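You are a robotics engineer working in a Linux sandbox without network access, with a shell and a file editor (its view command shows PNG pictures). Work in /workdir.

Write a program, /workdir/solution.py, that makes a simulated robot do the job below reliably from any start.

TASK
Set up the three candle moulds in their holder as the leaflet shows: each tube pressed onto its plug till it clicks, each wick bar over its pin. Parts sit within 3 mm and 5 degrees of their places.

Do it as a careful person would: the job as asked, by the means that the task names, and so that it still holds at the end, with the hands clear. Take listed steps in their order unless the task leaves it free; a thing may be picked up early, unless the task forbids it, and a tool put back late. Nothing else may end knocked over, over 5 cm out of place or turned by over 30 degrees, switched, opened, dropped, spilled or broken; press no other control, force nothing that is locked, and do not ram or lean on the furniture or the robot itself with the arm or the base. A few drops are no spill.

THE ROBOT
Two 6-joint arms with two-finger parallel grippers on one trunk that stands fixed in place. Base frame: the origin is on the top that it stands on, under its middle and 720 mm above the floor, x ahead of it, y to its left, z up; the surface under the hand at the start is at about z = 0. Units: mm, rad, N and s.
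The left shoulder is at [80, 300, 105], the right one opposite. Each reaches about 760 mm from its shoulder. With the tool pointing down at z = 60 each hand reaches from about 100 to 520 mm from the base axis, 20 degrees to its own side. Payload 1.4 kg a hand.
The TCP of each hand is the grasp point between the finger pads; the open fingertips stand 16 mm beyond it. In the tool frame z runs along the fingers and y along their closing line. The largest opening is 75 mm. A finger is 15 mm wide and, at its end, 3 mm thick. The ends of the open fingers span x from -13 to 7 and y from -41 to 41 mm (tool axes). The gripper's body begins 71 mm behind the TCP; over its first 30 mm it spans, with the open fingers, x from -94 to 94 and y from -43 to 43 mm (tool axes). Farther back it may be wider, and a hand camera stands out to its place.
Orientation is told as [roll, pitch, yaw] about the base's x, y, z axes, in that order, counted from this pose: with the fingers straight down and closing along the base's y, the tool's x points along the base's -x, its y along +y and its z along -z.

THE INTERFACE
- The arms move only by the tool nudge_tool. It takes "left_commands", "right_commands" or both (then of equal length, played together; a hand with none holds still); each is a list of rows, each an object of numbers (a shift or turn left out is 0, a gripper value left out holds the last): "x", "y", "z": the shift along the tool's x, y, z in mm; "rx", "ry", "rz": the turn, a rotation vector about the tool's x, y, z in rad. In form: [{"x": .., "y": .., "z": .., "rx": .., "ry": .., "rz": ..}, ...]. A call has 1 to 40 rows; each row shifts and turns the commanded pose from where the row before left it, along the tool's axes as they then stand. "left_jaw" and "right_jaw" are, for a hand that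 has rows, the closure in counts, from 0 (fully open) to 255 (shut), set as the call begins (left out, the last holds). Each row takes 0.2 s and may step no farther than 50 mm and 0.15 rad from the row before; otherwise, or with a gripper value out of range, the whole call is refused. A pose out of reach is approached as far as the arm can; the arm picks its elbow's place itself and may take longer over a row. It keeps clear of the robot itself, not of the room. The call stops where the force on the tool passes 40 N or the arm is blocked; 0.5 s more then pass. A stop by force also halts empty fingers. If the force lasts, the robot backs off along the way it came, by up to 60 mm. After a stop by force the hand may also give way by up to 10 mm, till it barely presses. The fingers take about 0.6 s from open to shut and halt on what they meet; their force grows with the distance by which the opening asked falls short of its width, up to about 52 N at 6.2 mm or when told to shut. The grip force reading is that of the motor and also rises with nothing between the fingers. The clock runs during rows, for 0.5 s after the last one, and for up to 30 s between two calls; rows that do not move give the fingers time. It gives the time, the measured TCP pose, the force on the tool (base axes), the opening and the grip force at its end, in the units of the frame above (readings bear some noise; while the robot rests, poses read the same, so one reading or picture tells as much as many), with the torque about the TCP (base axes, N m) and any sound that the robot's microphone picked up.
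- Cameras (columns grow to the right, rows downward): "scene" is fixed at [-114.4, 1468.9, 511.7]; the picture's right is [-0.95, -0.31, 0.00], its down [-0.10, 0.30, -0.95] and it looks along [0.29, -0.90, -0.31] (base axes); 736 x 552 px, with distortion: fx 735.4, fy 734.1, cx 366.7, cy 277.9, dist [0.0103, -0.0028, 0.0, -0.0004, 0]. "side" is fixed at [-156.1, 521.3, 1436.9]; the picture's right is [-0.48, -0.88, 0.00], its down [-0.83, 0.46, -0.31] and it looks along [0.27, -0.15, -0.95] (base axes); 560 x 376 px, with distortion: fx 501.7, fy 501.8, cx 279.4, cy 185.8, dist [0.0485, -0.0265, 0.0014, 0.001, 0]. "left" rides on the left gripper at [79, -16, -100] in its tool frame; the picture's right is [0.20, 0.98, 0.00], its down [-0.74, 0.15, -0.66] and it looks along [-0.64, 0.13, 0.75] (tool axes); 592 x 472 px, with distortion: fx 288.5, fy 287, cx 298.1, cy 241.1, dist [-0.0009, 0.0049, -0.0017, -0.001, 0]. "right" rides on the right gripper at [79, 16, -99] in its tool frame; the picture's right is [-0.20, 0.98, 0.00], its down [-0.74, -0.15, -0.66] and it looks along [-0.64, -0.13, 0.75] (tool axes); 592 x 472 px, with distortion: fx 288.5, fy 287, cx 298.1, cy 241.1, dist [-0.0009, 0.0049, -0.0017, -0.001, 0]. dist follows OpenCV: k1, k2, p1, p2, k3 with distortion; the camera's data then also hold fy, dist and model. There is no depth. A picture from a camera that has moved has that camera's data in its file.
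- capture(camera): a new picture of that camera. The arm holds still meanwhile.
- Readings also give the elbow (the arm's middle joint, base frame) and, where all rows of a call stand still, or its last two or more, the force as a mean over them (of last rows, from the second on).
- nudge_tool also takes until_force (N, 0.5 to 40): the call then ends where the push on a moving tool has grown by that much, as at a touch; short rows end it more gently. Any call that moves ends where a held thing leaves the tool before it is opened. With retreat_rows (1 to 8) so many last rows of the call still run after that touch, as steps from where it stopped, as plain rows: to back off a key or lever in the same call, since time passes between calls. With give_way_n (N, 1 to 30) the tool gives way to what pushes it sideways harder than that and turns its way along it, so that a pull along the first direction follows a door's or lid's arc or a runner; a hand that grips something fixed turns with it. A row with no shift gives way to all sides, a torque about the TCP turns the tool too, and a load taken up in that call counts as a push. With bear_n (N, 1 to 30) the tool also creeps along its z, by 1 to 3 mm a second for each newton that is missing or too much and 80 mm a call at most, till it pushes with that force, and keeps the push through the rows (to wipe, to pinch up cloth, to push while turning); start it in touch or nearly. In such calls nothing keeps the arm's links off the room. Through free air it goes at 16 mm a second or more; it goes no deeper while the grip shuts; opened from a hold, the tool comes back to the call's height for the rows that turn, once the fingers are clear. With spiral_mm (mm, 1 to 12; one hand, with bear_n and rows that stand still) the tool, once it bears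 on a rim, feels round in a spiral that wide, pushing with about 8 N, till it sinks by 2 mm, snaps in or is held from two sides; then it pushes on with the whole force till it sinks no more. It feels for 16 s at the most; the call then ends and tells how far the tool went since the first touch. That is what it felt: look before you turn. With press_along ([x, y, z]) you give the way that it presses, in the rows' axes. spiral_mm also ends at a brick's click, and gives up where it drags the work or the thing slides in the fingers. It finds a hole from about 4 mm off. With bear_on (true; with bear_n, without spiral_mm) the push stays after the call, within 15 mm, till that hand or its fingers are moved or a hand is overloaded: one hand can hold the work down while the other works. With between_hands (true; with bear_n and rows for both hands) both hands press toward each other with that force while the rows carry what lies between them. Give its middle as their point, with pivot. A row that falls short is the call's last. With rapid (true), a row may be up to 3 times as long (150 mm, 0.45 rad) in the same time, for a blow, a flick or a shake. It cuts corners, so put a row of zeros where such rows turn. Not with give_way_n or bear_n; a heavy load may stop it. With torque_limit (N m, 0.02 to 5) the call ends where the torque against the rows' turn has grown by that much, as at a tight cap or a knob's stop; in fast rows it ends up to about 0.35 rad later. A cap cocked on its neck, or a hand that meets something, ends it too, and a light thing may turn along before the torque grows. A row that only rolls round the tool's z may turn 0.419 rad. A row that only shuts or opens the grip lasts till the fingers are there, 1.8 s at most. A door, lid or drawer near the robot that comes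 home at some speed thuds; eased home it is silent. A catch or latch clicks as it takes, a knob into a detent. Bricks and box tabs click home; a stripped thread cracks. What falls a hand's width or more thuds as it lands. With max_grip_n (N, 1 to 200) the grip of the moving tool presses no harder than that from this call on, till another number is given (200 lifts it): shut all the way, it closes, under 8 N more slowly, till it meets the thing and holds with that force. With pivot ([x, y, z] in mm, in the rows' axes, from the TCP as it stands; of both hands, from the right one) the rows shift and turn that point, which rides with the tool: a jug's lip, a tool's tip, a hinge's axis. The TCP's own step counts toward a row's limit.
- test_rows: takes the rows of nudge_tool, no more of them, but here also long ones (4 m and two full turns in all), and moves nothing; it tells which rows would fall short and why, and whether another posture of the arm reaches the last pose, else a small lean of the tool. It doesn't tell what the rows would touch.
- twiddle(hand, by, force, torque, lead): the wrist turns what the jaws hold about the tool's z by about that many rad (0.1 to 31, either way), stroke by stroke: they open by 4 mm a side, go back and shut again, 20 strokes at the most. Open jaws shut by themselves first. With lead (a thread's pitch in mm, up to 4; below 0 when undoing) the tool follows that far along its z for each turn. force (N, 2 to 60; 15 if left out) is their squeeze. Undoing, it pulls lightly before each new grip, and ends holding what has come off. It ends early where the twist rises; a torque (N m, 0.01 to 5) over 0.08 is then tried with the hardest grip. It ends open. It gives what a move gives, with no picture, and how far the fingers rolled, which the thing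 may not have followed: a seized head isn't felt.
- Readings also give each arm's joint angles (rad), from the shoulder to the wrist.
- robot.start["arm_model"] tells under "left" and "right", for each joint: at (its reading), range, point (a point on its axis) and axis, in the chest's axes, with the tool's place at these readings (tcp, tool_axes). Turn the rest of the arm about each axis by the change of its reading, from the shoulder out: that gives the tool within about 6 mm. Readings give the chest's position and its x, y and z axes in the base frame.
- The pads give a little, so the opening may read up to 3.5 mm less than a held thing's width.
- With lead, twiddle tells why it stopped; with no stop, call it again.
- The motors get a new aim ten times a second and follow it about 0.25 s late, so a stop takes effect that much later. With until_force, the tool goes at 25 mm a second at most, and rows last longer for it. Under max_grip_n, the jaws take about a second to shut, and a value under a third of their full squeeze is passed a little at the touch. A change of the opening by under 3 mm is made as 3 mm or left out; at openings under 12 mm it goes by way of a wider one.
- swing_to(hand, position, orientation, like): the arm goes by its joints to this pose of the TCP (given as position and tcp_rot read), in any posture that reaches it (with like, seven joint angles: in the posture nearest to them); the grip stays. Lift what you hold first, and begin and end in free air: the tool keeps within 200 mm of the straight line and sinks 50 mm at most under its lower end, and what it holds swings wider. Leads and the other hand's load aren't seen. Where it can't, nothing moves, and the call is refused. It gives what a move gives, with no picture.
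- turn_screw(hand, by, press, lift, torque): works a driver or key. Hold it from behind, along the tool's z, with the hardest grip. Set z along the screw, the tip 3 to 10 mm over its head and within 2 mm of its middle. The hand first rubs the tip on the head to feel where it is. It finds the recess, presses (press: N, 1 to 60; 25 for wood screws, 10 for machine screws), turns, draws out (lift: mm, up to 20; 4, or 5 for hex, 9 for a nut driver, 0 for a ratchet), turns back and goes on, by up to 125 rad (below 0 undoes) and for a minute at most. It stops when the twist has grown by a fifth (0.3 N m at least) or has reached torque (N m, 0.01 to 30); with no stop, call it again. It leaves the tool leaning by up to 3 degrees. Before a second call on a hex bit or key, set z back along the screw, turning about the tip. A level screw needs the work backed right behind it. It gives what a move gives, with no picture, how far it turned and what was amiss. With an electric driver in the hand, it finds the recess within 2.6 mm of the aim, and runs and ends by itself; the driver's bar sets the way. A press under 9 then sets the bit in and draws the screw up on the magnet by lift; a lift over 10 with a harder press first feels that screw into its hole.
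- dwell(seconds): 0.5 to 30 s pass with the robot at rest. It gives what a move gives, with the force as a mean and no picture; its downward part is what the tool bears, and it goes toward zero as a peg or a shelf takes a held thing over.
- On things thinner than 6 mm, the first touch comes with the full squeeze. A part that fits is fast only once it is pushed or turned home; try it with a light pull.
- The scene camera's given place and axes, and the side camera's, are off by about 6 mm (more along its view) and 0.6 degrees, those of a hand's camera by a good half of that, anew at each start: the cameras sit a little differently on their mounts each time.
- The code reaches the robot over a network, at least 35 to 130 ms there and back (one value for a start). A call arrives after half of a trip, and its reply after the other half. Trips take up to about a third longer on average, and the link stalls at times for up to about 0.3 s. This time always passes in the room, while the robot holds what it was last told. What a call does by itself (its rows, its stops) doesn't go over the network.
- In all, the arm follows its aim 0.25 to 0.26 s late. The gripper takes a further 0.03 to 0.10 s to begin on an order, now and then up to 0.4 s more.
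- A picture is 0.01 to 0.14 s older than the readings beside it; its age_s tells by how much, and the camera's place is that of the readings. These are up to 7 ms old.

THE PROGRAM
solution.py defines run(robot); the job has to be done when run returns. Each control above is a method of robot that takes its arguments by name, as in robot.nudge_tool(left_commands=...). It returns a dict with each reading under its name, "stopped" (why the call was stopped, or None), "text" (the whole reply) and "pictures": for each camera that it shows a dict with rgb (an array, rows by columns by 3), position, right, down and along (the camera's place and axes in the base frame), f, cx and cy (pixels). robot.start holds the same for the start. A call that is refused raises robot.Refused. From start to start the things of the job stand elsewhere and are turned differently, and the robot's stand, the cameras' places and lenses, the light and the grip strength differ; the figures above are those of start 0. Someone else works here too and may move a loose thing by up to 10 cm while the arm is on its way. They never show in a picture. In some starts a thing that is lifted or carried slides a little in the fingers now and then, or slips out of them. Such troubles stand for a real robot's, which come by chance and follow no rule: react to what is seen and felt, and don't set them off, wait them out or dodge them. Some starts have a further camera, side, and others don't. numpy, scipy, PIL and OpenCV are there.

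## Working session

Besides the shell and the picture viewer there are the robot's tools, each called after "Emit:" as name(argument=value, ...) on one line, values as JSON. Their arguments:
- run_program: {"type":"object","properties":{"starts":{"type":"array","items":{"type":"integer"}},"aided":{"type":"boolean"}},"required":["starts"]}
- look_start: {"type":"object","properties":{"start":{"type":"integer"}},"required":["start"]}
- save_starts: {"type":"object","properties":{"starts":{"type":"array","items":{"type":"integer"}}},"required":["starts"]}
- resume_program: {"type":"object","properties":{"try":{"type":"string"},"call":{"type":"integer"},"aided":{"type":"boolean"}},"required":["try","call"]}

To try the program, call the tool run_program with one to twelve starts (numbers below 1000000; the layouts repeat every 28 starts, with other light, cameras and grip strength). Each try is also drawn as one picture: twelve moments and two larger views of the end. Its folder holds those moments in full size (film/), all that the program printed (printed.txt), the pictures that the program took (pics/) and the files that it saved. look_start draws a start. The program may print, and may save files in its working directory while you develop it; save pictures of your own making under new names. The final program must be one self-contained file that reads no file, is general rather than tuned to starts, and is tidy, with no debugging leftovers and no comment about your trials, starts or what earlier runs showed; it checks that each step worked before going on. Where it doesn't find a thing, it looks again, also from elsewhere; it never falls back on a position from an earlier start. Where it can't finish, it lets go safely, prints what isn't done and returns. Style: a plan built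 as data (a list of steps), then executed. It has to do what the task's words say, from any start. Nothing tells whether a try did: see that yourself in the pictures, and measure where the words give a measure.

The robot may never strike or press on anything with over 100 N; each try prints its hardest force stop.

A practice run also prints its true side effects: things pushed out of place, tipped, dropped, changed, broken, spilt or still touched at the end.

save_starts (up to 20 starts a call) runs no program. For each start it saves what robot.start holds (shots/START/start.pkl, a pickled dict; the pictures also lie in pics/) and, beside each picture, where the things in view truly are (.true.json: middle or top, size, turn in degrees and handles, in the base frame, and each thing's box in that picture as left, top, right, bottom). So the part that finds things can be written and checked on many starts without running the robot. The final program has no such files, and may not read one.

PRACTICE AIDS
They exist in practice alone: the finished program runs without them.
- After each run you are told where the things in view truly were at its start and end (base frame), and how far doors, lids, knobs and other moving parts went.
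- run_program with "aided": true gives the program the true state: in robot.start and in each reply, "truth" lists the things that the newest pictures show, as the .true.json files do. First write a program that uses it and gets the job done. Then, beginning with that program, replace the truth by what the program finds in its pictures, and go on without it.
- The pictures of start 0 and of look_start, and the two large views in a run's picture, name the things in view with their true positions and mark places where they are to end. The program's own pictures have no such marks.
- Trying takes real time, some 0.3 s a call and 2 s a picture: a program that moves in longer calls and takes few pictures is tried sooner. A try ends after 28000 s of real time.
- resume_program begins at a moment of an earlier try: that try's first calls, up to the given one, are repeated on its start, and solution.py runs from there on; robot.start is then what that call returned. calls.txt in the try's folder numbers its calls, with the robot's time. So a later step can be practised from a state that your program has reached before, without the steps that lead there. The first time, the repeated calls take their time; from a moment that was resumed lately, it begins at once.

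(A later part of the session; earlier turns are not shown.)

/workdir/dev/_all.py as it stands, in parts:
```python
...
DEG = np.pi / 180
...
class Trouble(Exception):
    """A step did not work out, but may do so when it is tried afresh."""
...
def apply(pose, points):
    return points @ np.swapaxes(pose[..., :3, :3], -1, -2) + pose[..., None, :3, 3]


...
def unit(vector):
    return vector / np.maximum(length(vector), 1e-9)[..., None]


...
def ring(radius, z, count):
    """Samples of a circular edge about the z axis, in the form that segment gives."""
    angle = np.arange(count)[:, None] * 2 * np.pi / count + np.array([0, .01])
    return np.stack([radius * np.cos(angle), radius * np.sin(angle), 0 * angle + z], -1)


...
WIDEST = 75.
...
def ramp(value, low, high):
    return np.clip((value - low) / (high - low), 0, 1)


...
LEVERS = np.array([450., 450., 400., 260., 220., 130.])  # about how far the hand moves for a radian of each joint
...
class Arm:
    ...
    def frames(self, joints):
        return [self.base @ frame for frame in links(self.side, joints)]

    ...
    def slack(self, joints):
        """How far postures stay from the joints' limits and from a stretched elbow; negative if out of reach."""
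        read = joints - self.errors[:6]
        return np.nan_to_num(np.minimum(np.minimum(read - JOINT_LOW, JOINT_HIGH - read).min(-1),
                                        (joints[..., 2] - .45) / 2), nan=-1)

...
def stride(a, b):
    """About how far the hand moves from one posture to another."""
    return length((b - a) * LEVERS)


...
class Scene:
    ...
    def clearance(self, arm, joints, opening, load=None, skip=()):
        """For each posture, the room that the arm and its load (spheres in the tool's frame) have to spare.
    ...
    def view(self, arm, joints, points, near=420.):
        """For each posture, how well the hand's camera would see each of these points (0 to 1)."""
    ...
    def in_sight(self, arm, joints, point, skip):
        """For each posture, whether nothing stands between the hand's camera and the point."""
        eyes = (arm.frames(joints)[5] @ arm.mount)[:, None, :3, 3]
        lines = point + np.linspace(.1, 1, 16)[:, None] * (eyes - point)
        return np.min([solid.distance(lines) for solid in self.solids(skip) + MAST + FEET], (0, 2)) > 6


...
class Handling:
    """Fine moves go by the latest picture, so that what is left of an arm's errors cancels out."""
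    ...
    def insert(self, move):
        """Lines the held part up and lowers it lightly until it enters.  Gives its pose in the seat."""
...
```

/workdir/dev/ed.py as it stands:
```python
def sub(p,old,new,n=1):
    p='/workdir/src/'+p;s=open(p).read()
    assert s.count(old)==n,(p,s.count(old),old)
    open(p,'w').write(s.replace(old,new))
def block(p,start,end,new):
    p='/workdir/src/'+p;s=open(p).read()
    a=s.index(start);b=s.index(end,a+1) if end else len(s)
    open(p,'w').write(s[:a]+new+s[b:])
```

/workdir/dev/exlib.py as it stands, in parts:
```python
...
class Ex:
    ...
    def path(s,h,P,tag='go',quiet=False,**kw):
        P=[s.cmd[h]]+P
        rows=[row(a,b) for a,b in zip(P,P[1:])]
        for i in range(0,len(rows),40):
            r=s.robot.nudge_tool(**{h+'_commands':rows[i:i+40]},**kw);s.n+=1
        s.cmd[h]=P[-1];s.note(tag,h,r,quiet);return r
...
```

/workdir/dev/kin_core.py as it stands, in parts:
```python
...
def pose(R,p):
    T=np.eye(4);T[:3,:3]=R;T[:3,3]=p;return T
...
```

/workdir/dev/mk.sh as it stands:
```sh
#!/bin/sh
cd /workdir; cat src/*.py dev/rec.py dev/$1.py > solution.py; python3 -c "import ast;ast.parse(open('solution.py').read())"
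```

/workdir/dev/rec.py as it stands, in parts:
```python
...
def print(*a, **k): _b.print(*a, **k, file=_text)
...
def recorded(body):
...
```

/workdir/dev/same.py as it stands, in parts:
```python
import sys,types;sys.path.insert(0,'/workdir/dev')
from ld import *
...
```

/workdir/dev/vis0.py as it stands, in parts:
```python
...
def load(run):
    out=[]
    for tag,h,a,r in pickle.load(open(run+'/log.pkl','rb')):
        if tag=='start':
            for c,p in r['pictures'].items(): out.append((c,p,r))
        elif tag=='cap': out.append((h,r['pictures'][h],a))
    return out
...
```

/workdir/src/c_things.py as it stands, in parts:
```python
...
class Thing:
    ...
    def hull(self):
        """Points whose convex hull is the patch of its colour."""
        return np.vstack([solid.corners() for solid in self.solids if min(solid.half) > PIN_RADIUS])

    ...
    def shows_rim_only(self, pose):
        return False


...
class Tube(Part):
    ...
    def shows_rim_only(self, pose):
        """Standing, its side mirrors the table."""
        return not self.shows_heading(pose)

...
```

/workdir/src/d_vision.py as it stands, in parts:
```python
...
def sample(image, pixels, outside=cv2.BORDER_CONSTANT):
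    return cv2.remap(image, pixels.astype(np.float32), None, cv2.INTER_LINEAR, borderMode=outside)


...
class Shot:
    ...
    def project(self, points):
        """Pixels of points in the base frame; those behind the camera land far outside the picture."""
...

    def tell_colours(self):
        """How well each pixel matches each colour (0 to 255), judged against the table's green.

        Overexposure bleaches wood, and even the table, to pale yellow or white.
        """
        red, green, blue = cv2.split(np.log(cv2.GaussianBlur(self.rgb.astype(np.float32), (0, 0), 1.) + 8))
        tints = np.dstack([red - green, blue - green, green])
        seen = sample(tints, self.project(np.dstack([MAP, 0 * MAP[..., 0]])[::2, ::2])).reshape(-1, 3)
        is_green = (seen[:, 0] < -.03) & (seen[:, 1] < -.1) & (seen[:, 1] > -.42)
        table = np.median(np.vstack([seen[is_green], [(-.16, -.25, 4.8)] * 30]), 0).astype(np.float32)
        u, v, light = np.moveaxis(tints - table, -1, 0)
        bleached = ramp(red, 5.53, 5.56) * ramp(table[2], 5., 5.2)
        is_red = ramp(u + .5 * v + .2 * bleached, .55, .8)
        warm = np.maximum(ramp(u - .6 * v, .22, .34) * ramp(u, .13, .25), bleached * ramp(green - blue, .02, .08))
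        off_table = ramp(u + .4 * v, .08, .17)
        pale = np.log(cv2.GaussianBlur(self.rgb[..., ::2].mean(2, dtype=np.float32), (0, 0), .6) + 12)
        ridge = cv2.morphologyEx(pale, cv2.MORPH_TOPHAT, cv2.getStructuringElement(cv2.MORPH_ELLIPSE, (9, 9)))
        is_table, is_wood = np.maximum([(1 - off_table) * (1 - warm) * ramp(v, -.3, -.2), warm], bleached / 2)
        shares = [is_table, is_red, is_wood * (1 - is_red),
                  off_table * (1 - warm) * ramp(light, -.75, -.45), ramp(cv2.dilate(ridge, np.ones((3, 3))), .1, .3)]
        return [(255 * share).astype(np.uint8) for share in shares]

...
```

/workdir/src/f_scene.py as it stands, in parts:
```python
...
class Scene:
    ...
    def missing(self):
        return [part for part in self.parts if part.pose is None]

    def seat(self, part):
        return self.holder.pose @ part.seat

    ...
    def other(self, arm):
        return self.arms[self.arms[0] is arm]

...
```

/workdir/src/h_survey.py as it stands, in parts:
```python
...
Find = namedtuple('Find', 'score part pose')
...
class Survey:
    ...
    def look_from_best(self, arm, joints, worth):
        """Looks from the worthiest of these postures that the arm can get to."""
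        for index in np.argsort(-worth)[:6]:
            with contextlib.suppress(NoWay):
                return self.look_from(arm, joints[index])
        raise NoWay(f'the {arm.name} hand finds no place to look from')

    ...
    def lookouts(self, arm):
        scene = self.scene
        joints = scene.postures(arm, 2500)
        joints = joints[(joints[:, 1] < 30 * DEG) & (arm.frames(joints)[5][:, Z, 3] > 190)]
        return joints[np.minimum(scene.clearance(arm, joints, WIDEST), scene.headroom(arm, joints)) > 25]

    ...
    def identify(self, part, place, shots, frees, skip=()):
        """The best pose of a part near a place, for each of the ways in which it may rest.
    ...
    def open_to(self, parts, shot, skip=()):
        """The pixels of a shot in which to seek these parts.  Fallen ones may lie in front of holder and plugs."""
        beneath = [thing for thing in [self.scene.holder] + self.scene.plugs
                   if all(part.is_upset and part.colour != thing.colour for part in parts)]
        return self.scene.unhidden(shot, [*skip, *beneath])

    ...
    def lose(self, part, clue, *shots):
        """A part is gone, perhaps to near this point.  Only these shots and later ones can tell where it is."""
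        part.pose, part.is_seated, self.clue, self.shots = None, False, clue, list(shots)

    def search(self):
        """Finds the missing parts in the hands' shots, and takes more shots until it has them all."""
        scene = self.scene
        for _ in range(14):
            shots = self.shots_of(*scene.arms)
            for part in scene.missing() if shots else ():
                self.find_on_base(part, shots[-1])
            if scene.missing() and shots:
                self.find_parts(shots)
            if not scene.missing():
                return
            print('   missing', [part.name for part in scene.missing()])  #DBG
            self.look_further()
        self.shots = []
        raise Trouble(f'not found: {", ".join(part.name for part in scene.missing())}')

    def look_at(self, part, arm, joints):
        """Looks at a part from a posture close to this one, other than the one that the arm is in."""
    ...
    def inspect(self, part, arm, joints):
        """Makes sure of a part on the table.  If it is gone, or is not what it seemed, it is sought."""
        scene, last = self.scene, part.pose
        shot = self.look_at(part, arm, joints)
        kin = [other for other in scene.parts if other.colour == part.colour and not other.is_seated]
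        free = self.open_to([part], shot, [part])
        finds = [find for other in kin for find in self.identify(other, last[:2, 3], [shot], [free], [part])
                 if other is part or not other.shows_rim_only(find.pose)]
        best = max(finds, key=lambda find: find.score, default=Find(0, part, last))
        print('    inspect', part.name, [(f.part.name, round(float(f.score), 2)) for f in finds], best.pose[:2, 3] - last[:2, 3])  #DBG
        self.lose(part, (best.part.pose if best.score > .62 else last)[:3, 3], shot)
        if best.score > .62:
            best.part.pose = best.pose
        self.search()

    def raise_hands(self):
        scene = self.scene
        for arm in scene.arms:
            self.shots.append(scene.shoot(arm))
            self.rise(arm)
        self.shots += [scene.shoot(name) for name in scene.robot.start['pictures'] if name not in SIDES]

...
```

View /workdir/pics/a.png

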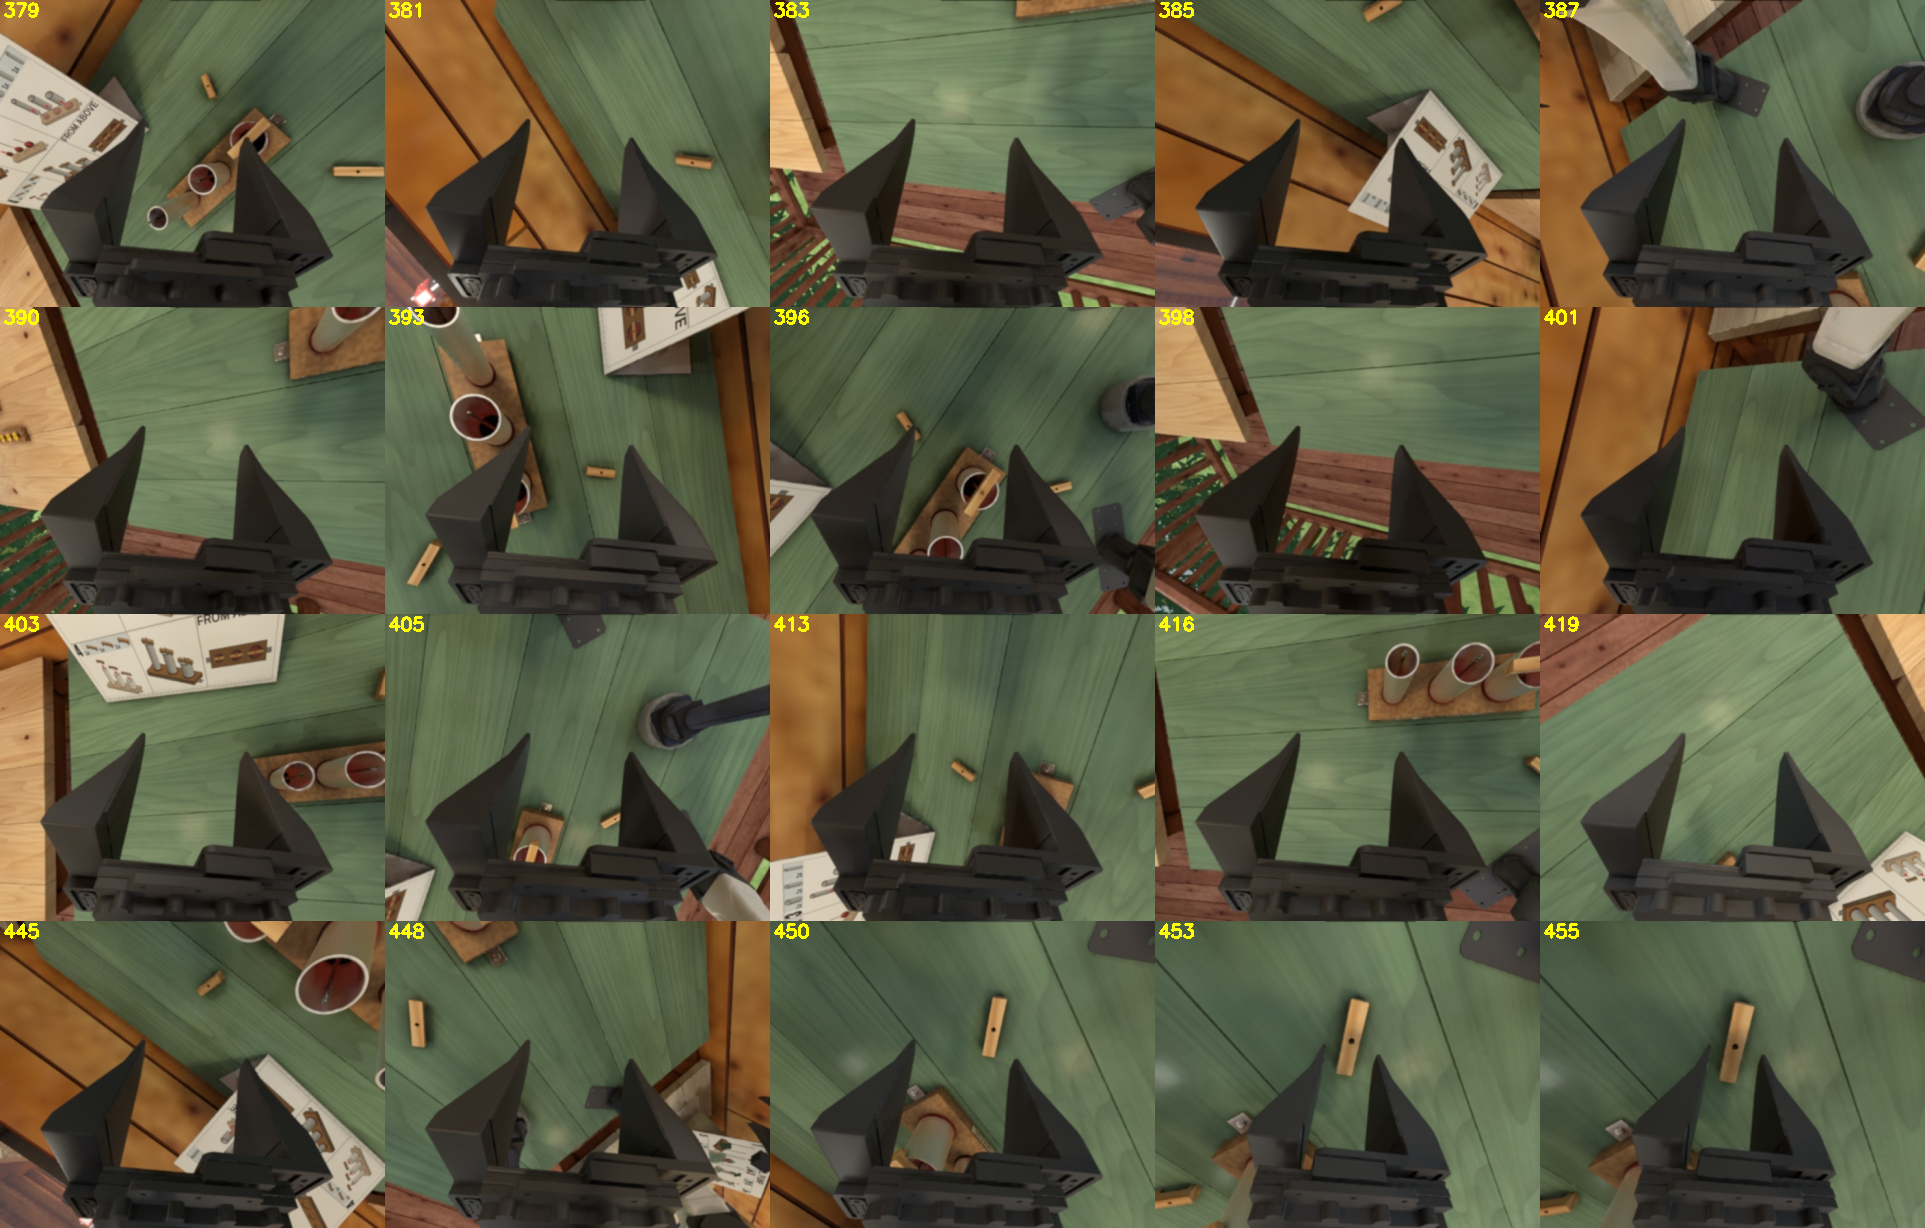

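```bash
cd /workdir; python3 - <<'E'
import cv2,numpy as np,json
fs=[360,362,371,375,379,440,443,445,448,450,453,459]
ims=[]
for f in fs:
    im=cv2.resize(cv2.imread(f'runs/035_start109/pics/{f}_left.png'),(480,383),interpolation=cv2.INTER_AREA);cv2.putText(im,str(f),(3,16),0,.6,(0,255,255),2);ims.append(im)
    print(f,json.load(open(f'runs/035_start109/pics/{f}_left.json'))['position'])
cv2.imwrite('pics/a.png',np.vstack([np.hstack(ims[i:i+4]) for i in range(0,12,4)]))
E
sed -n 325,345p runs/035_start109/calls.txt | tr '\n' ';'; echo; sed -n 385,412p runs/035_start109/calls.txt | tr '\n' ';'
```

```text
360 [267.6, -6.8, 226.0]
362 [267.2, -8.4, 212.4]
371 [260.8, -15.9, 215.6]
375 [34.2, 71.9, 269.3]
379 [293.8, 113.9, 404.5]
440 [365.9, 14.5, 306.8]
443 [294.5, 8.9, 348.2]
445 [318.6, 166.5, 295.1]
448 [234.0, 60.8, 371.7]
450 [113.3, 129.0, 218.5]
453 [126.1, 114.3, 165.8]
459 [114.7, 114.2, 173.2]
325 666.9 s nudge_tool;326 668.0 s nudge_tool;327 670.0 s nudge_tool;328 672.1 s nudge_tool;329 673.9 s nudge_tool;330 675.6 s nudge_tool;331 675.7 s capture;332 685.4 s nudge_tool;333 689.4 s nudge_tool;334 691.2 s nudge_tool;335 691.2 s capture;336 702.6 s nudge_tool;337 707.9 s nudge_tool;338 708.0 s capture;339 712.9 s nudge_tool;340 712.9 s capture;341 719.5 s nudge_tool;342 719.5 s capture;343 727.2 s nudge_tool;344 727.3 s capture;345 733.1 s nudge_tool;
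385 867.4 s capture;386 872.5 s nudge_tool;387 872.6 s capture;388 880.1 s nudge_tool;389 880.1 s capture;390 887.6 s nudge_tool;391 887.7 s capture;392 893.2 s nudge_tool;393 893.2 s capture;394 898.4 s nudge_tool;395 898.5 s capture;396 907.2 s nudge_tool;397 908.0 s nudge_tool;398 908.0 s capture;399 916.0 s nudge_tool;400 916.0 s capture;401 923.3 s nudge_tool;402 923.4 s capture;403 933.0 s nudge_tool;404 933.0 s capture;405 935.4 s nudge_tool;406 937.2 s nudge_tool;407 937.2 s capture;408 938.9 s nudge_tool;409 938.9 s capture;410 940.8 s nudge_tool;411 942.6 s nudge_tool;412 944.3 s nudge_tool;
```

View /workdir/pics/a.png

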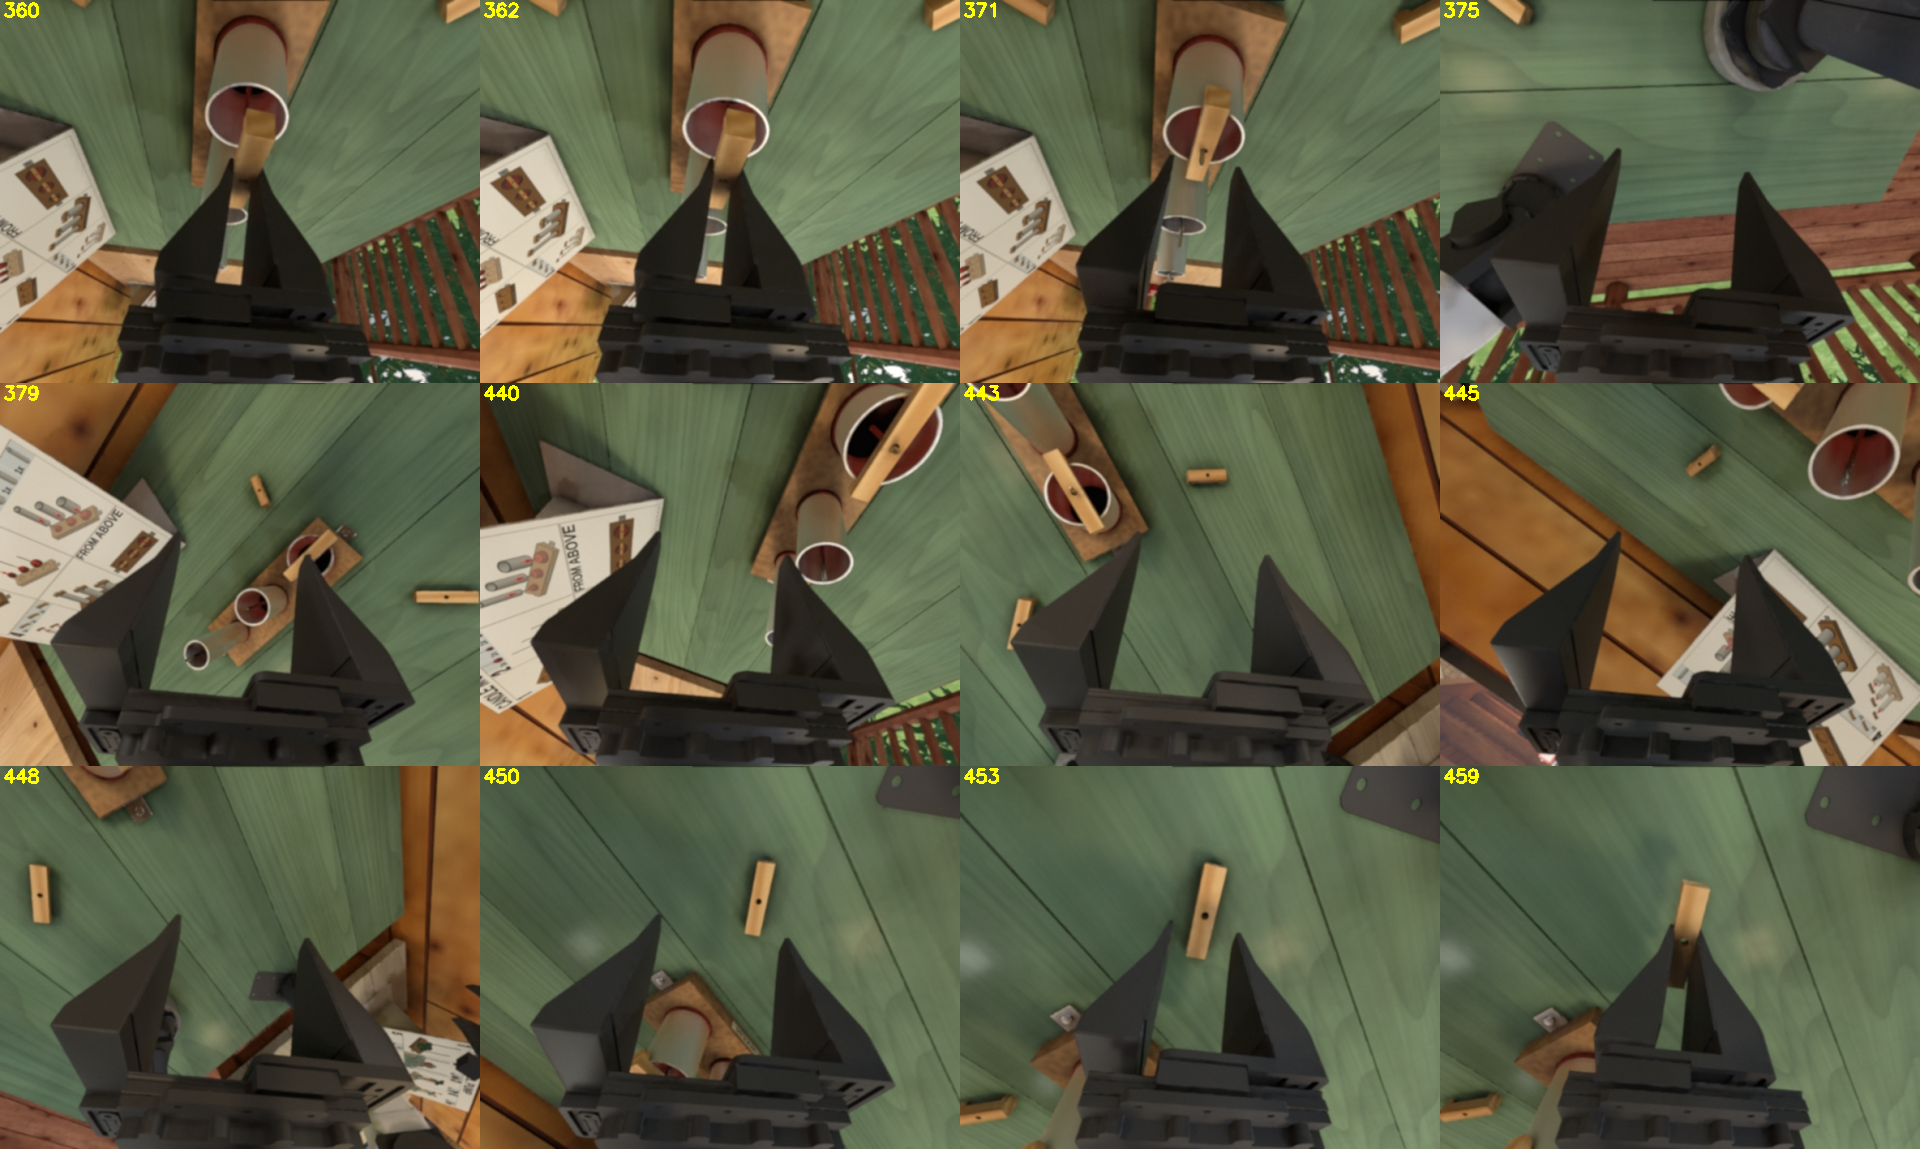

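```bash
cd /workdir; cat > /tmp/e.py <<'E'
import sys;sys.path.insert(0,'/workdir/dev')
from ed import *
sub('f_scene.py','''    def seat(self, part):
''','''    def kin(self, *parts):
        """The loose parts that could be taken for one of these."""
        return [other for other in self.parts if not other.is_seated and other.colour in {part.colour for part in parts}]

    def seat(self, part):
''')
sub('d_vision.py','''    def tell_colours(self):
''','''    def shows_whole(self, thing, pose, free):
        """Whether a thing and a band round it lie in these pixels, so that its size can be told."""
        points = apply(pose, thing.hull())
        return sample(free, self.project(points + 8 * unit(points - points.mean(0)))[None]).all()

    def tell_colours(self):
''')
sub('h_survey.py','''        """Finds the missing parts in the hands' shots, and takes more shots until it has them all."""
''','''        """Finds the missing parts in the hands' shots, and takes more shots until it has them all.

        If that fails, one may have been taken for another, so the next search is for all of their kind.
        """
''')
sub('h_survey.py','''        self.shots = []
        raise Trouble(f'not found: {", ".join(part.name for part in scene.missing())}')
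''','''        missing = scene.missing()
        for part in scene.kin(*missing):
            self.lose(part, self.clue)
        raise Trouble(f'not found: {", ".join(part.name for part in missing)}')
''')
block('h_survey.py','        kin = [other for other in scene.parts if other.colour == part.colour','    def raise_hands',
'''        free = self.open_to([part], shot, [part])
        finds = [find for other in scene.kin(part) for find in self.identify(other, last[:2, 3], [shot], [free], [part])
                 if other is part or not other.shows_rim_only(find.pose)]
        best = max(finds, key=lambda find: find.score, default=Find(0, part, last))
        is_sure = best.score > .62 and (best.part is part or shot.shows_whole(best.part, best.pose, free))
        print('    inspect', part.name, [(f.part.name, round(float(f.score), 2)) for f in finds], best.pose[:2, 3] - last[:2, 3], is_sure, shot.shows_whole(best.part, best.pose, free))  #DBG
        self.lose(part, (best.part.pose if is_sure else last)[:3, 3], shot)
        if is_sure:
            best.part.pose = best.pose
        self.search()

''')
E
python3 /tmp/e.py; grep -n "def hull" -A6 src/c_things.py; sed -n '/def search/,/def raise_hands/p' src/h_survey.py; sh dev/mk.sh x3; grep -h inspect runs/0{29,30,32,34}*/dbg.txt | python3 -c "
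import sys,re
n=0
for l in sys.stdin:
    n+=1;name=' '.join(l.split()[1:3]);f=re.findall(r\"\('([a-z ]+)', ([0-9.]+)\)\",l)
    if f:
        b=max(f,key=lambda x:float(x[1]))
        if b[0]!=name: print(l[:200].rstrip())
print(n)"
```

```text
35:    def hull(self):
36-        """Points whose convex hull is the patch of its colour."""
37-        return np.vstack([solid.corners() for solid in self.solids if min(solid.half) > PIN_RADIUS])
38-
39-    def shows_heading(self, pose):
40-        """Whether a turn about the vertical is to be told from its edges."""
41-        return False
    def search(self):
        """Finds the missing parts in the hands' shots, and takes more shots until it has them all.

        If that fails, one may have been taken for another, so the next search is for all of their kind.
        """
        scene = self.scene
        for _ in range(14):
            shots = self.shots_of(*scene.arms)
            for part in scene.missing() if shots else ():
                self.find_on_base(part, shots[-1])
            if scene.missing() and shots:
                self.find_parts(shots)
            if not scene.missing():
                return
            print('   missing', [part.name for part in scene.missing()])  #DBG
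            self.look_further()
        missing = scene.missing()
        for part in scene.kin(*missing):
            self.lose(part, self.clue)
        raise Trouble(f'not found: {", ".join(part.name for part in missing)}')

    def look_at(self, part, arm, joints):
        """Looks at a part from a posture close to this one, other than the one that the arm is in."""
        scene = self.scene
        noise = scene.random.normal(size=(1500, 6)) * scene.random.uniform(10, 110, (1500, 1)) / LEVERS
        noise = noise[(arm.slack(joints + noise) > 4 * DEG) & (arm.frames(joints + noise)[5][:, Z, 3] > 110)]
        noise = noise[scene.clearance(arm, joints + noise, WIDEST) > 22]
        joints, points = joints + noise, apply(part.pose, part.hull())
        if not len(joints):
            joints, noise = self.lookouts(arm), np.zeros(6)
        middle = points.mean(0)
        worth = scene.view(arm, joints, points[::3], 220.).mean(1) ** 3 * scene.in_sight(arm, joints, middle, [part])
        worth *= 2 + scene.view(arm, joints, middle + ring(90, 0, 12)[:, 0]).mean(1) - length(noise * LEVERS) / 400
        return self.look_from_best(arm, joints, worth * ramp(stride(arm.joints, joints), 0, 80))

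    def inspect(self, part, arm, joints):
        """Makes sure of a part on the table.  If it is gone, or is not what it seemed, it is sought."""
        scene, last = self.scene, part.pose
        shot = self.look_at(part, arm, joints)
        free = self.open_to([part], shot, [part])
        finds = [find for other in scene.kin(part) for find in self.identify(other, last[:2, 3], [shot], [free], [part])
                 if other is part or not other.shows_rim_only(find.pose)]
        best = max(finds, key=lambda find: find.score, default=Find(0, part, last))
        is_sure = best.score > .62 and (best.part is part or shot.shows_whole(best.part, best.pose, free))
        print('    inspect', part.name, [(f.part.name, round(float(f.score), 2)) for f in finds], best.pose[:2, 3] - last[:2, 3], is_sure, shot.shows_whole(best.part, best.pose, free))  #DBG
        self.lose(part, (best.part.pose if is_sure else last)[:3, 3], shot)
        if is_sure:
            best.part.pose = best.pose
        self.search()

    def raise_hands(self):
380
```

Emit:
run_program(starts=[109,104])

```text
start 109: the program ran to its end; ended at 796 s after 393 calls; force stops 0; side effects: none; picture: runs/036_start109/film.png
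truly, at the start (base frame, mm): slim mould plug middle [526.0, 72.0, 84.0], turned 31.0 degrees; short wick bar middle [437.0, -33.0, 9.0], turned -66.0 degrees; middle mould plug middle [649.0, 362.0, 69.0], turned 130.0 degrees; middle wick bar middle [177.0, 137.0, 9.0], turned -177.0 degrees; stout mould plug middle [437.0, 311.0, 54.0], turned 7.0 degrees; long wick bar middle [597.0, 286.0, 9.0], turned -139.0 degrees; slim mould tube middle [301.0, 238.0, 18.0], turned -77.0 degrees; middle mould tube middle [301.0, -50.0, 23.0], turned -2.0 degrees; stout mould tube middle [217.0, 41.0, 27.0], turned 81.0 degrees
truly, at the end (base frame, mm): slim mould plug middle [466.0, 212.0, 98.0], turned 91.0 degrees; short wick bar middle [467.0, 213.0, 160.0], turned -134.0 degrees; middle mould plug middle [406.0, 152.0, 83.0], turned 175.0 degrees; middle wick bar middle [406.0, 152.0, 130.0], turned 45.0 degrees; stout mould plug middle [342.0, 89.0, 68.0], turned 54.0 degrees; long wick bar middle [342.0, 89.0, 100.0], turned -135.0 degrees; slim mould tube middle [466.0, 212.0, 92.0], turned -165.0 degrees; middle mould tube middle [406.0, 152.0, 77.0], turned 15.0 degrees; stout mould tube middle [342.0, 89.0, 62.0], turned -105.0 degrees
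The three moulds are set up.
cpu 124

start 104: the program ran to its end; ended at 872 s after 397 calls; force stops 0; side effects: none; picture: runs/036_start104/film.png
truly, at the start (base frame, mm): slim mould plug middle [577.0, 179.0, 84.0], turned 92.0 degrees; short wick bar middle [255.0, 196.0, 9.0], turned 78.0 degrees; middle mould plug middle [636.0, 390.0, 69.0], turned 145.0 degrees; middle wick bar middle [303.0, 366.0, 9.0], turned 41.0 degrees; stout mould plug middle [589.0, 315.0, 54.0], turned -122.0 degrees; long wick bar middle [412.0, 23.0, 9.0], turned -84.0 degrees; slim mould tube middle [333.0, -65.0, 18.0], turned -137.0 degrees; middle mould tube middle [187.0, -7.0, 23.0], turned 105.0 degrees; stout mould tube middle [337.0, -208.0, 27.0], turned -150.0 degrees; leaflet middle [670.0, 37.0, 133.0], turned -136.0 degrees
truly, at the end (base frame, mm): slim mould plug middle [430.0, 176.0, 98.0], turned 139.0 degrees; short wick bar middle [428.0, 176.0, 160.0], turned -135.0 degrees; middle mould plug middle [371.0, 117.0, 83.0], turned 24.0 degrees; middle wick bar middle [370.0, 117.0, 130.0], turned 45.0 degrees; stout mould plug middle [307.0, 54.0, 68.0], turned 118.0 degrees; long wick bar middle [307.0, 54.0, 100.0], turned -135.0 degrees; slim mould tube middle [430.0, 176.0, 92.0], turned -105.0 degrees; middle mould tube middle [371.0, 117.0, 77.0], turned 41.0 degrees; stout mould tube middle [307.0, 54.0, 62.0], turned 135.0 degrees
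The three moulds are set up.
cpu 127
```

```bash
cd /workdir; grep -n "inspect\|missing" runs/036_start109/dbg.txt | cut -c1-170; grep -n " move .* bar" runs/036_start109/dbg.txt | cut -c1-170; echo; grep -c "True True" runs/036_start104/dbg.txt; grep "inspect" runs/036_start104/dbg.txt | grep -v "True True" | cut -c1-170; python3 - <<'E'
import cv2,numpy as np,glob
fs=sorted(glob.glob('runs/035_start104/pics/*_left.png')+glob.glob('runs/035_start104/pics/*_right.png'))
fs=[f for f in fs if 290<int(f.split('/')[-1][:3])<385]
ims=[]
for f in fs[:24]:
    im=cv2.resize(cv2.imread(f),(300,240),interpolation=cv2.INTER_AREA);cv2.putText(im,f.split('/')[-1][:5],(3,16),0,.6,(0,255,255),2);ims.append(im)
while len(ims)%6: ims.append(0*ims[0])
cv2.imwrite('pics/a.png',np.vstack([np.hstack(ims[i:i+6]) for i in range(0,len(ims),6)]))
E
```

```text
1:    inspect stout plug [('stout plug', 0.87), ('middle plug', 0.61), ('slim plug', 0.46)] [1.1  0.67] True True
17:    inspect middle plug [('middle plug', 0.85), ('slim plug', 0.67)] [-3.48  2.27] True False
33:    inspect slim plug [('slim plug', 0.84)] [1.4  2.78] True True
52:    inspect stout tube [('stout tube', 0.85), ('middle tube', 0.56), ('slim tube', 0.43)] [-1.61  0.1 ] True False
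59:    inspect stout tube [('stout tube', 0.91)] [ 2.46 -0.74] True False
79:    inspect middle tube [('middle tube', 0.84), ('slim tube', 0.55)] [ 2.24 -3.1 ] True True
86:    inspect middle tube [('middle tube', 0.95), ('middle tube', 0.32)] [ 2.11 -1.32] True False
107:    inspect slim tube [('slim tube', 0.97)] [-1.29  0.78] True True
114:    inspect slim tube [('slim tube', 0.82), ('slim tube', 0.29)] [1.2  0.28] True True
135:    inspect long bar [('long bar', 0.91), ('middle bar', 0.78), ('short bar', 0.73)] [0.05 7.2 ] True True
154:    inspect middle bar [('middle bar', 0.92), ('short bar', 0.78)] [ 0.64 -0.06] True True
169:    inspect short bar [('short bar', 0.89)] [ 1.45 -1.84] True True
136:306 move long bar left w 14.0 hold [-3.42  0.   24.4 ] 20 from [597.87 290.29   0.  ] to [344.34  88.8   93.  ] True (23, 23)
155:338 move middle bar left w 14.0 hold [ 2.59  0.   24.66] -15 from [177.14 136.94   0.  ] to [407.92 152.5  123.  ] True (19, 19)
170:362 move short bar left w 54.0 hold [-0.   -4.23 21.06] 25 from [438.39 -32.62   0.  ] to [467.97 212.66 153.  ] True (15, 15)

7
    inspect middle plug [('middle plug', 0.88), ('slim plug', 0.66)] [-3.7   0.37] True False
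    inspect stout tube [('stout tube', 0.81), ('middle tube', 0.58), ('slim tube', 0.52)] [-1.23  2.52] True False
    inspect middle tube [('middle tube', 0.95), ('middle tube', 0.39)] [ 1.94 -0.39] True False
    inspect slim tube [('slim tube', 0.77)] [-2.63 -0.02] True False
    inspect long bar [('long bar', 0.97), ('middle bar', 0.81), ('short bar', 0.8)] [-1.88  4.24] True False
```

View /workdir/pics/a.png

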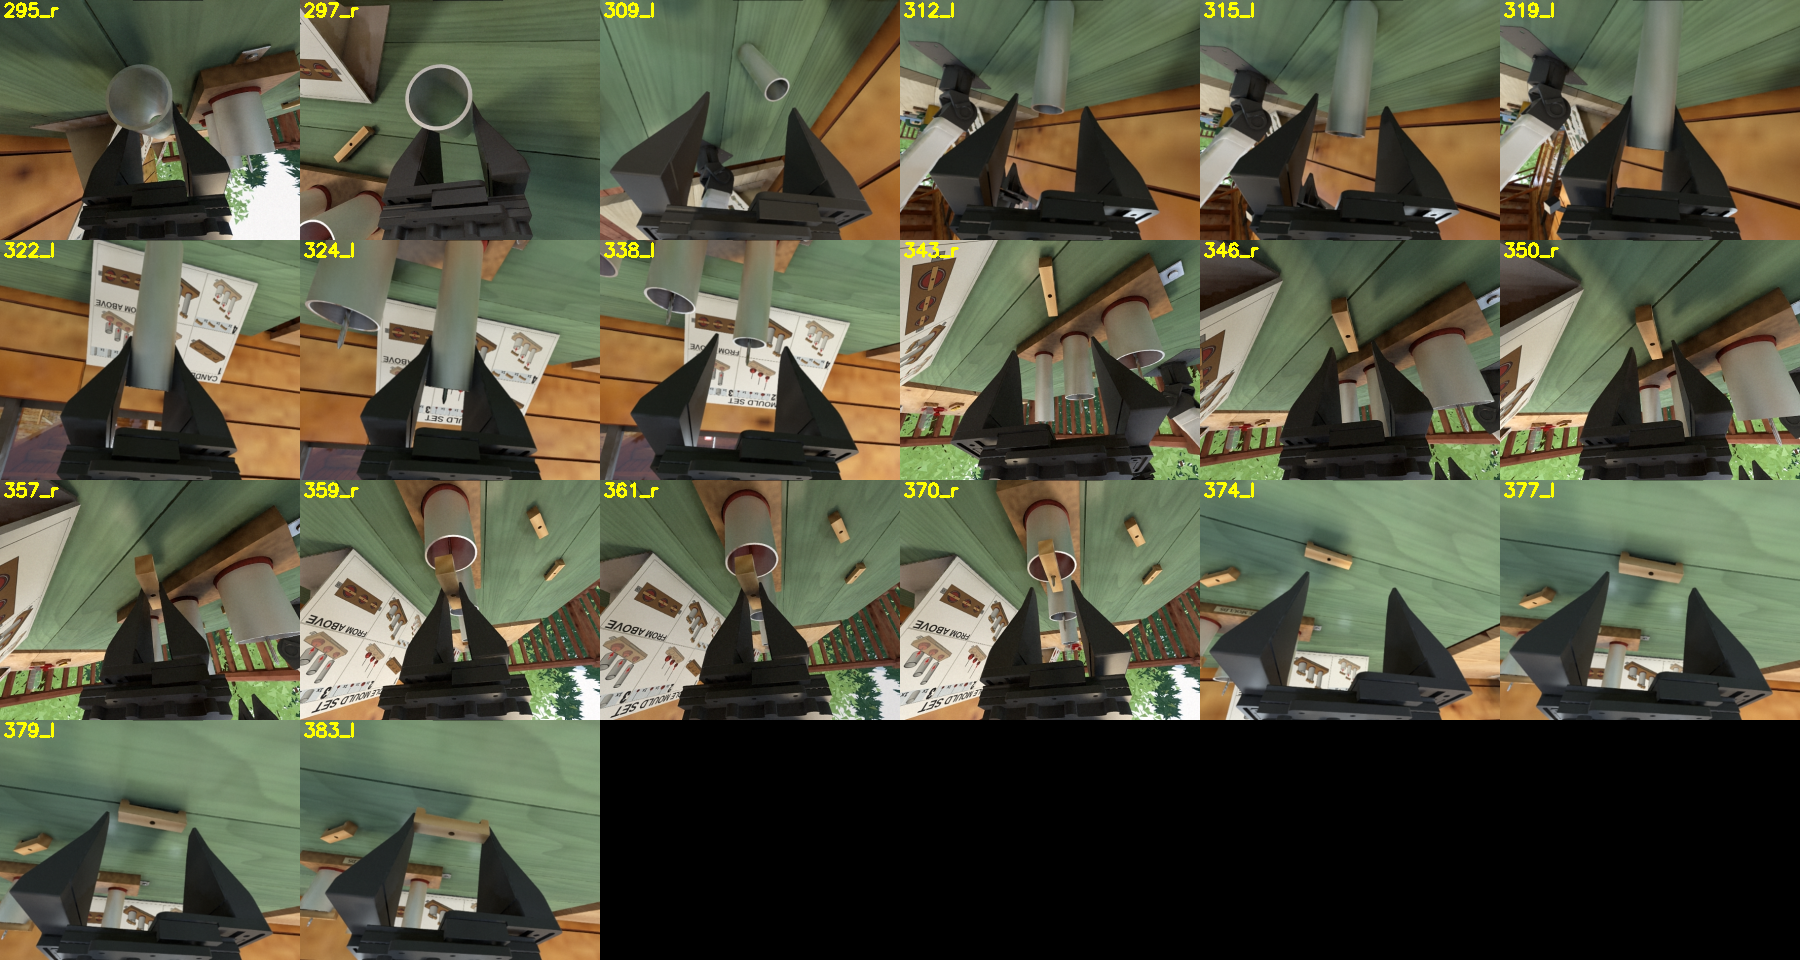

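```bash
cd /workdir; cat > /tmp/e.py <<'E'
import sys;sys.path.insert(0,'/workdir/dev')
from ed import *
block('h_survey.py','    def look_at(self','    def inspect(',
'''    def look_at(self, part, arm, joints):
        """Looks at a part from a posture other than the one that the arm is in, if possible close to this one."""
        scene, points = self.scene, apply(part.pose, part.hull())
        near = joints + scene.random.normal(size=(1500, 6)) * scene.random.uniform(10, 110, (1500, 1)) / LEVERS
        near = near[(arm.slack(near) > 4 * DEG) & (arm.frames(near)[5][:, Z, 3] > 110)]
        options = np.vstack([near[scene.clearance(arm, near, WIDEST) > 22], self.lookouts(arm)])
        middle, detour = points.mean(0), np.minimum(stride(joints, options) / 400, 1.5)
        worth = scene.view(arm, options, points[::3], 220.).mean(1) ** 3 * scene.in_sight(arm, options, middle, [part])
        worth *= 2 + scene.view(arm, options, middle + ring(90, 0, 12)[:, 0]).mean(1) - detour
        print('    look_at', part.name, round(worth.max(), 2), round(detour[np.argmax(worth)], 2))  #DBG
        return self.look_from_best(arm, options, worth * ramp(stride(arm.joints, options), 0, 80))

''')
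E
python3 /tmp/e.py; cat > dev/x7.py <<'E'
_install, _done = Handling.install, []
def install(self, part):
    scene = self.scene
    if part is scene.bars[1] and not _done:
        _done.append(1); scene.bars[2].pose = part.pose; self.survey.lose(part, part.pose[:3, 3])
    return _install(self, part)
Handling.install = install
_tube, _done2 = Handling.install_tube, []
def install_tube(self, tube):
    scene = self.scene
    if tube is scene.tubes[0] and not _done2:
        _done2.append(1); scene.tubes[1].pose = tube.pose; self.survey.lose(tube, tube.pose[:3, 3])
    return _tube(self, tube)
Handling.install_tube = install_tube
body=run
run=recorded(body)
E
sh dev/mk.sh x7; grep -n "def narrow" -A14 src/*.py | head -20
```

```text
src/a_geometry.py:153:def narrow(room, frames, spheres, solids):
src/a_geometry.py-154-    """Lowers room to the gaps between spheres that ride on these frames and solids, each with an allowance."""
src/a_geometry.py-155-    middle = spheres[:, :3].mean(0)
src/a_geometry.py-156-    reach = np.max(length(spheres[:, :3] - middle) + spheres[:, 3])
src/a_geometry.py-157-    centres, hubs = apply(frames, spheres[:, :3]), apply(frames, middle[None])[:, 0]
src/a_geometry.py-158-    for solid, allowance in solids:
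src/a_geometry.py-159-        near = solid.distance(hubs) - reach - allowance < room
src/a_geometry.py-160-        if near.any():
src/a_geometry.py-161-            room[near] = np.minimum(room[near], (solid.distance(centres[near]) - spheres[:, 3]).min(1) - allowance)
src/a_geometry.py-162-
src/a_geometry.py-163-
```

Emit:
run_program(starts=[109,103,101,102])

```text
start 109: the program ran to its end; ended at 1044 s after 463 calls; force stops 0; side effects: none; picture: runs/037_start109/film.png
truly, at the start (base frame, mm): slim mould plug middle [526.0, 72.0, 84.0], turned 31.0 degrees; short wick bar middle [437.0, -33.0, 9.0], turned -66.0 degrees; middle mould plug middle [649.0, 362.0, 69.0], turned 130.0 degrees; middle wick bar middle [177.0, 137.0, 9.0], turned -177.0 degrees; stout mould plug middle [437.0, 311.0, 54.0], turned 7.0 degrees; long wick bar middle [597.0, 286.0, 9.0], turned -139.0 degrees; slim mould tube middle [301.0, 238.0, 18.0], turned -77.0 degrees; middle mould tube middle [301.0, -50.0, 23.0], turned -2.0 degrees; stout mould tube middle [217.0, 41.0, 27.0], turned 81.0 degrees
truly, at the end (base frame, mm): slim mould plug middle [466.0, 212.0, 98.0], turned 92.0 degrees; short wick bar middle [466.0, 212.0, 160.0], turned -134.0 degrees; middle mould plug middle [405.0, 152.0, 83.0], turned 174.0 degrees; middle wick bar middle [406.0, 152.0, 130.0], turned 44.0 degrees; stout mould plug middle [344.0, 88.0, 68.0], turned 54.0 degrees; long wick bar middle [343.0, 87.0, 100.0], turned -135.0 degrees; slim mould tube middle [466.0, 212.0, 92.0], turned -166.0 degrees; middle mould tube middle [405.0, 152.0, 77.0], turned 16.0 degrees; stout mould tube middle [344.0, 88.0, 62.0], turned -91.0 degrees
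168 not found: stout tube
397 not found: middle bar
The three moulds are set up.
cpu 185

start 103: the program ran to its end; ended at 1413 s after 519 calls; force stops 0; side effects: none; picture: runs/037_start103/film.png
truly, at the start (base frame, mm): slim mould plug middle [577.0, 505.0, 84.0], turned -123.0 degrees; short wick bar middle [389.0, -118.0, 9.0], turned -105.0 degrees; middle mould plug middle [508.0, 365.0, 69.0], turned -91.0 degrees; middle wick bar middle [480.0, 147.0, 9.0], turned 56.0 degrees; stout mould plug middle [336.0, 317.0, 54.0], turned -88.0 degrees; long wick bar middle [227.0, 258.0, 9.0], turned -46.0 degrees; slim mould tube middle [328.0, 53.0, 65.0], turned 112.0 degrees; middle mould tube middle [348.0, -24.0, 23.0], turned -126.0 degrees; stout mould tube middle [0.0, -130.0, 27.0], turned -166.0 degrees; leaflet middle [651.0, 43.0, 133.0], turned -128.0 degrees
truly, at the end (base frame, mm): slim mould plug middle [360.0, 177.0, 98.0], turned 149.0 degrees; short wick bar middle [359.0, 177.0, 160.0], turned -135.0 degrees; middle mould plug middle [300.0, 117.0, 83.0], turned -153.0 degrees; middle wick bar middle [299.0, 117.0, 130.0], turned 45.0 degrees; stout mould plug middle [237.0, 54.0, 68.0], turned -147.0 degrees; long wick bar middle [236.0, 54.0, 100.0], turned 45.0 degrees; slim mould tube middle [360.0, 177.0, 92.0], turned 138.0 degrees; middle mould tube middle [300.0, 117.0, 77.0], turned 30.0 degrees; stout mould tube middle [237.0, 54.0, 62.0], turned -45.0 degrees
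190 not found: stout tube
341 the slim tube cannot be put down as it is held
441 not found: middle bar
458 the middle bar is not seen where it should be
The three moulds are set up.
cpu 321

start 101: the program ran to its end; ended at 1002 s after 436 calls; force stops 0; side effects: none; picture: runs/037_start101/film.png
truly, at the start (base frame, mm): slim mould plug middle [391.0, -230.0, 84.0], turned 75.0 degrees; short wick bar middle [204.0, -136.0, 9.0], turned -105.0 degrees; middle mould plug middle [160.0, -6.0, 69.0], turned 134.0 degrees; middle wick bar middle [127.0, -175.0, 9.0], turned -83.0 degrees; stout mould plug middle [294.0, 101.0, 54.0], turned 9.0 degrees; long wick bar middle [432.0, -353.0, 9.0], turned 18.0 degrees; slim mould tube middle [314.0, -662.0, 18.0], turned -81.0 degrees; middle mould tube middle [312.0, -430.0, 23.0], turned -93.0 degrees; stout mould tube middle [193.0, -438.0, 27.0], turned -178.0 degrees; leaflet middle [555.0, -40.0, 133.0], turned -85.0 degrees
truly, at the end (base frame, mm): slim mould plug middle [279.0, -169.0, 98.0], turned 86.0 degrees; short wick bar middle [278.0, -169.0, 160.0], turned -90.0 degrees; middle mould plug middle [279.0, -255.0, 83.0], turned 63.0 degrees; middle wick bar middle [279.0, -256.0, 130.0], turned -90.0 degrees; stout mould plug middle [279.0, -344.0, 68.0], turned -72.0 degrees; long wick bar middle [279.0, -344.0, 100.0], turned -90.0 degrees; slim mould tube middle [279.0, -169.0, 92.0], turned 62.0 degrees; middle mould tube middle [279.0, -255.0, 77.0], turned -93.0 degrees; stout mould tube middle [279.0, -344.0, 62.0], turned -60.0 degrees; flower block middle [225.0, 835.0, 9.0], turned -90.0 degrees
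157 not found: stout tube
382 not found: middle bar
The three moulds are set up.
cpu 188

start 102: the program ran to its end; ended at 1299 s after 552 calls; force stops 0; side effects: none; picture: runs/037_start102/film.png
truly, at the start (base frame, mm): slim mould plug middle [589.0, 21.0, 84.0], turned -69.0 degrees; short wick bar middle [293.0, 189.0, 9.0], turned 15.0 degrees; middle mould plug middle [780.0, 195.0, 69.0], turned -3.0 degrees; middle wick bar middle [527.0, 92.0, 9.0], turned -29.0 degrees; stout mould plug middle [746.0, -38.0, 54.0], turned -124.0 degrees; long wick bar middle [526.0, 222.0, 9.0], turned 169.0 degrees; slim mould tube middle [207.0, -205.0, 18.0], turned 91.0 degrees; middle mould tube middle [391.0, -96.0, 23.0], turned 2.0 degrees; stout mould tube middle [227.0, -56.0, 27.0], turned 15.0 degrees; leaflet middle [632.0, -250.0, 133.0], turned -180.0 degrees
truly, at the end (base frame, mm): slim mould plug middle [430.0, 21.0, 98.0], turned -12.0 degrees; short wick bar middle [430.0, 20.0, 160.0], turned 0.0 degrees; middle mould plug middle [344.0, 20.0, 83.0], turned 64.0 degrees; middle wick bar middle [343.0, 20.0, 130.0], turned 0.0 degrees; stout mould plug middle [254.0, 21.0, 68.0], turned -174.0 degrees; long wick bar middle [254.0, 20.0, 100.0], turned -180.0 degrees; slim mould tube middle [430.0, 21.0, 92.0], turned 135.0 degrees; middle mould tube middle [344.0, 20.0, 77.0], turned 16.0 degrees; stout mould tube middle [254.0, 21.0, 62.0], turned 97.0 degrees; leaflet middle [632.0, -250.0, 133.0], turned -180.0 degrees
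245 not found: stout tube
479 not found: middle bar
The three moulds are set up.
cpu 251
```

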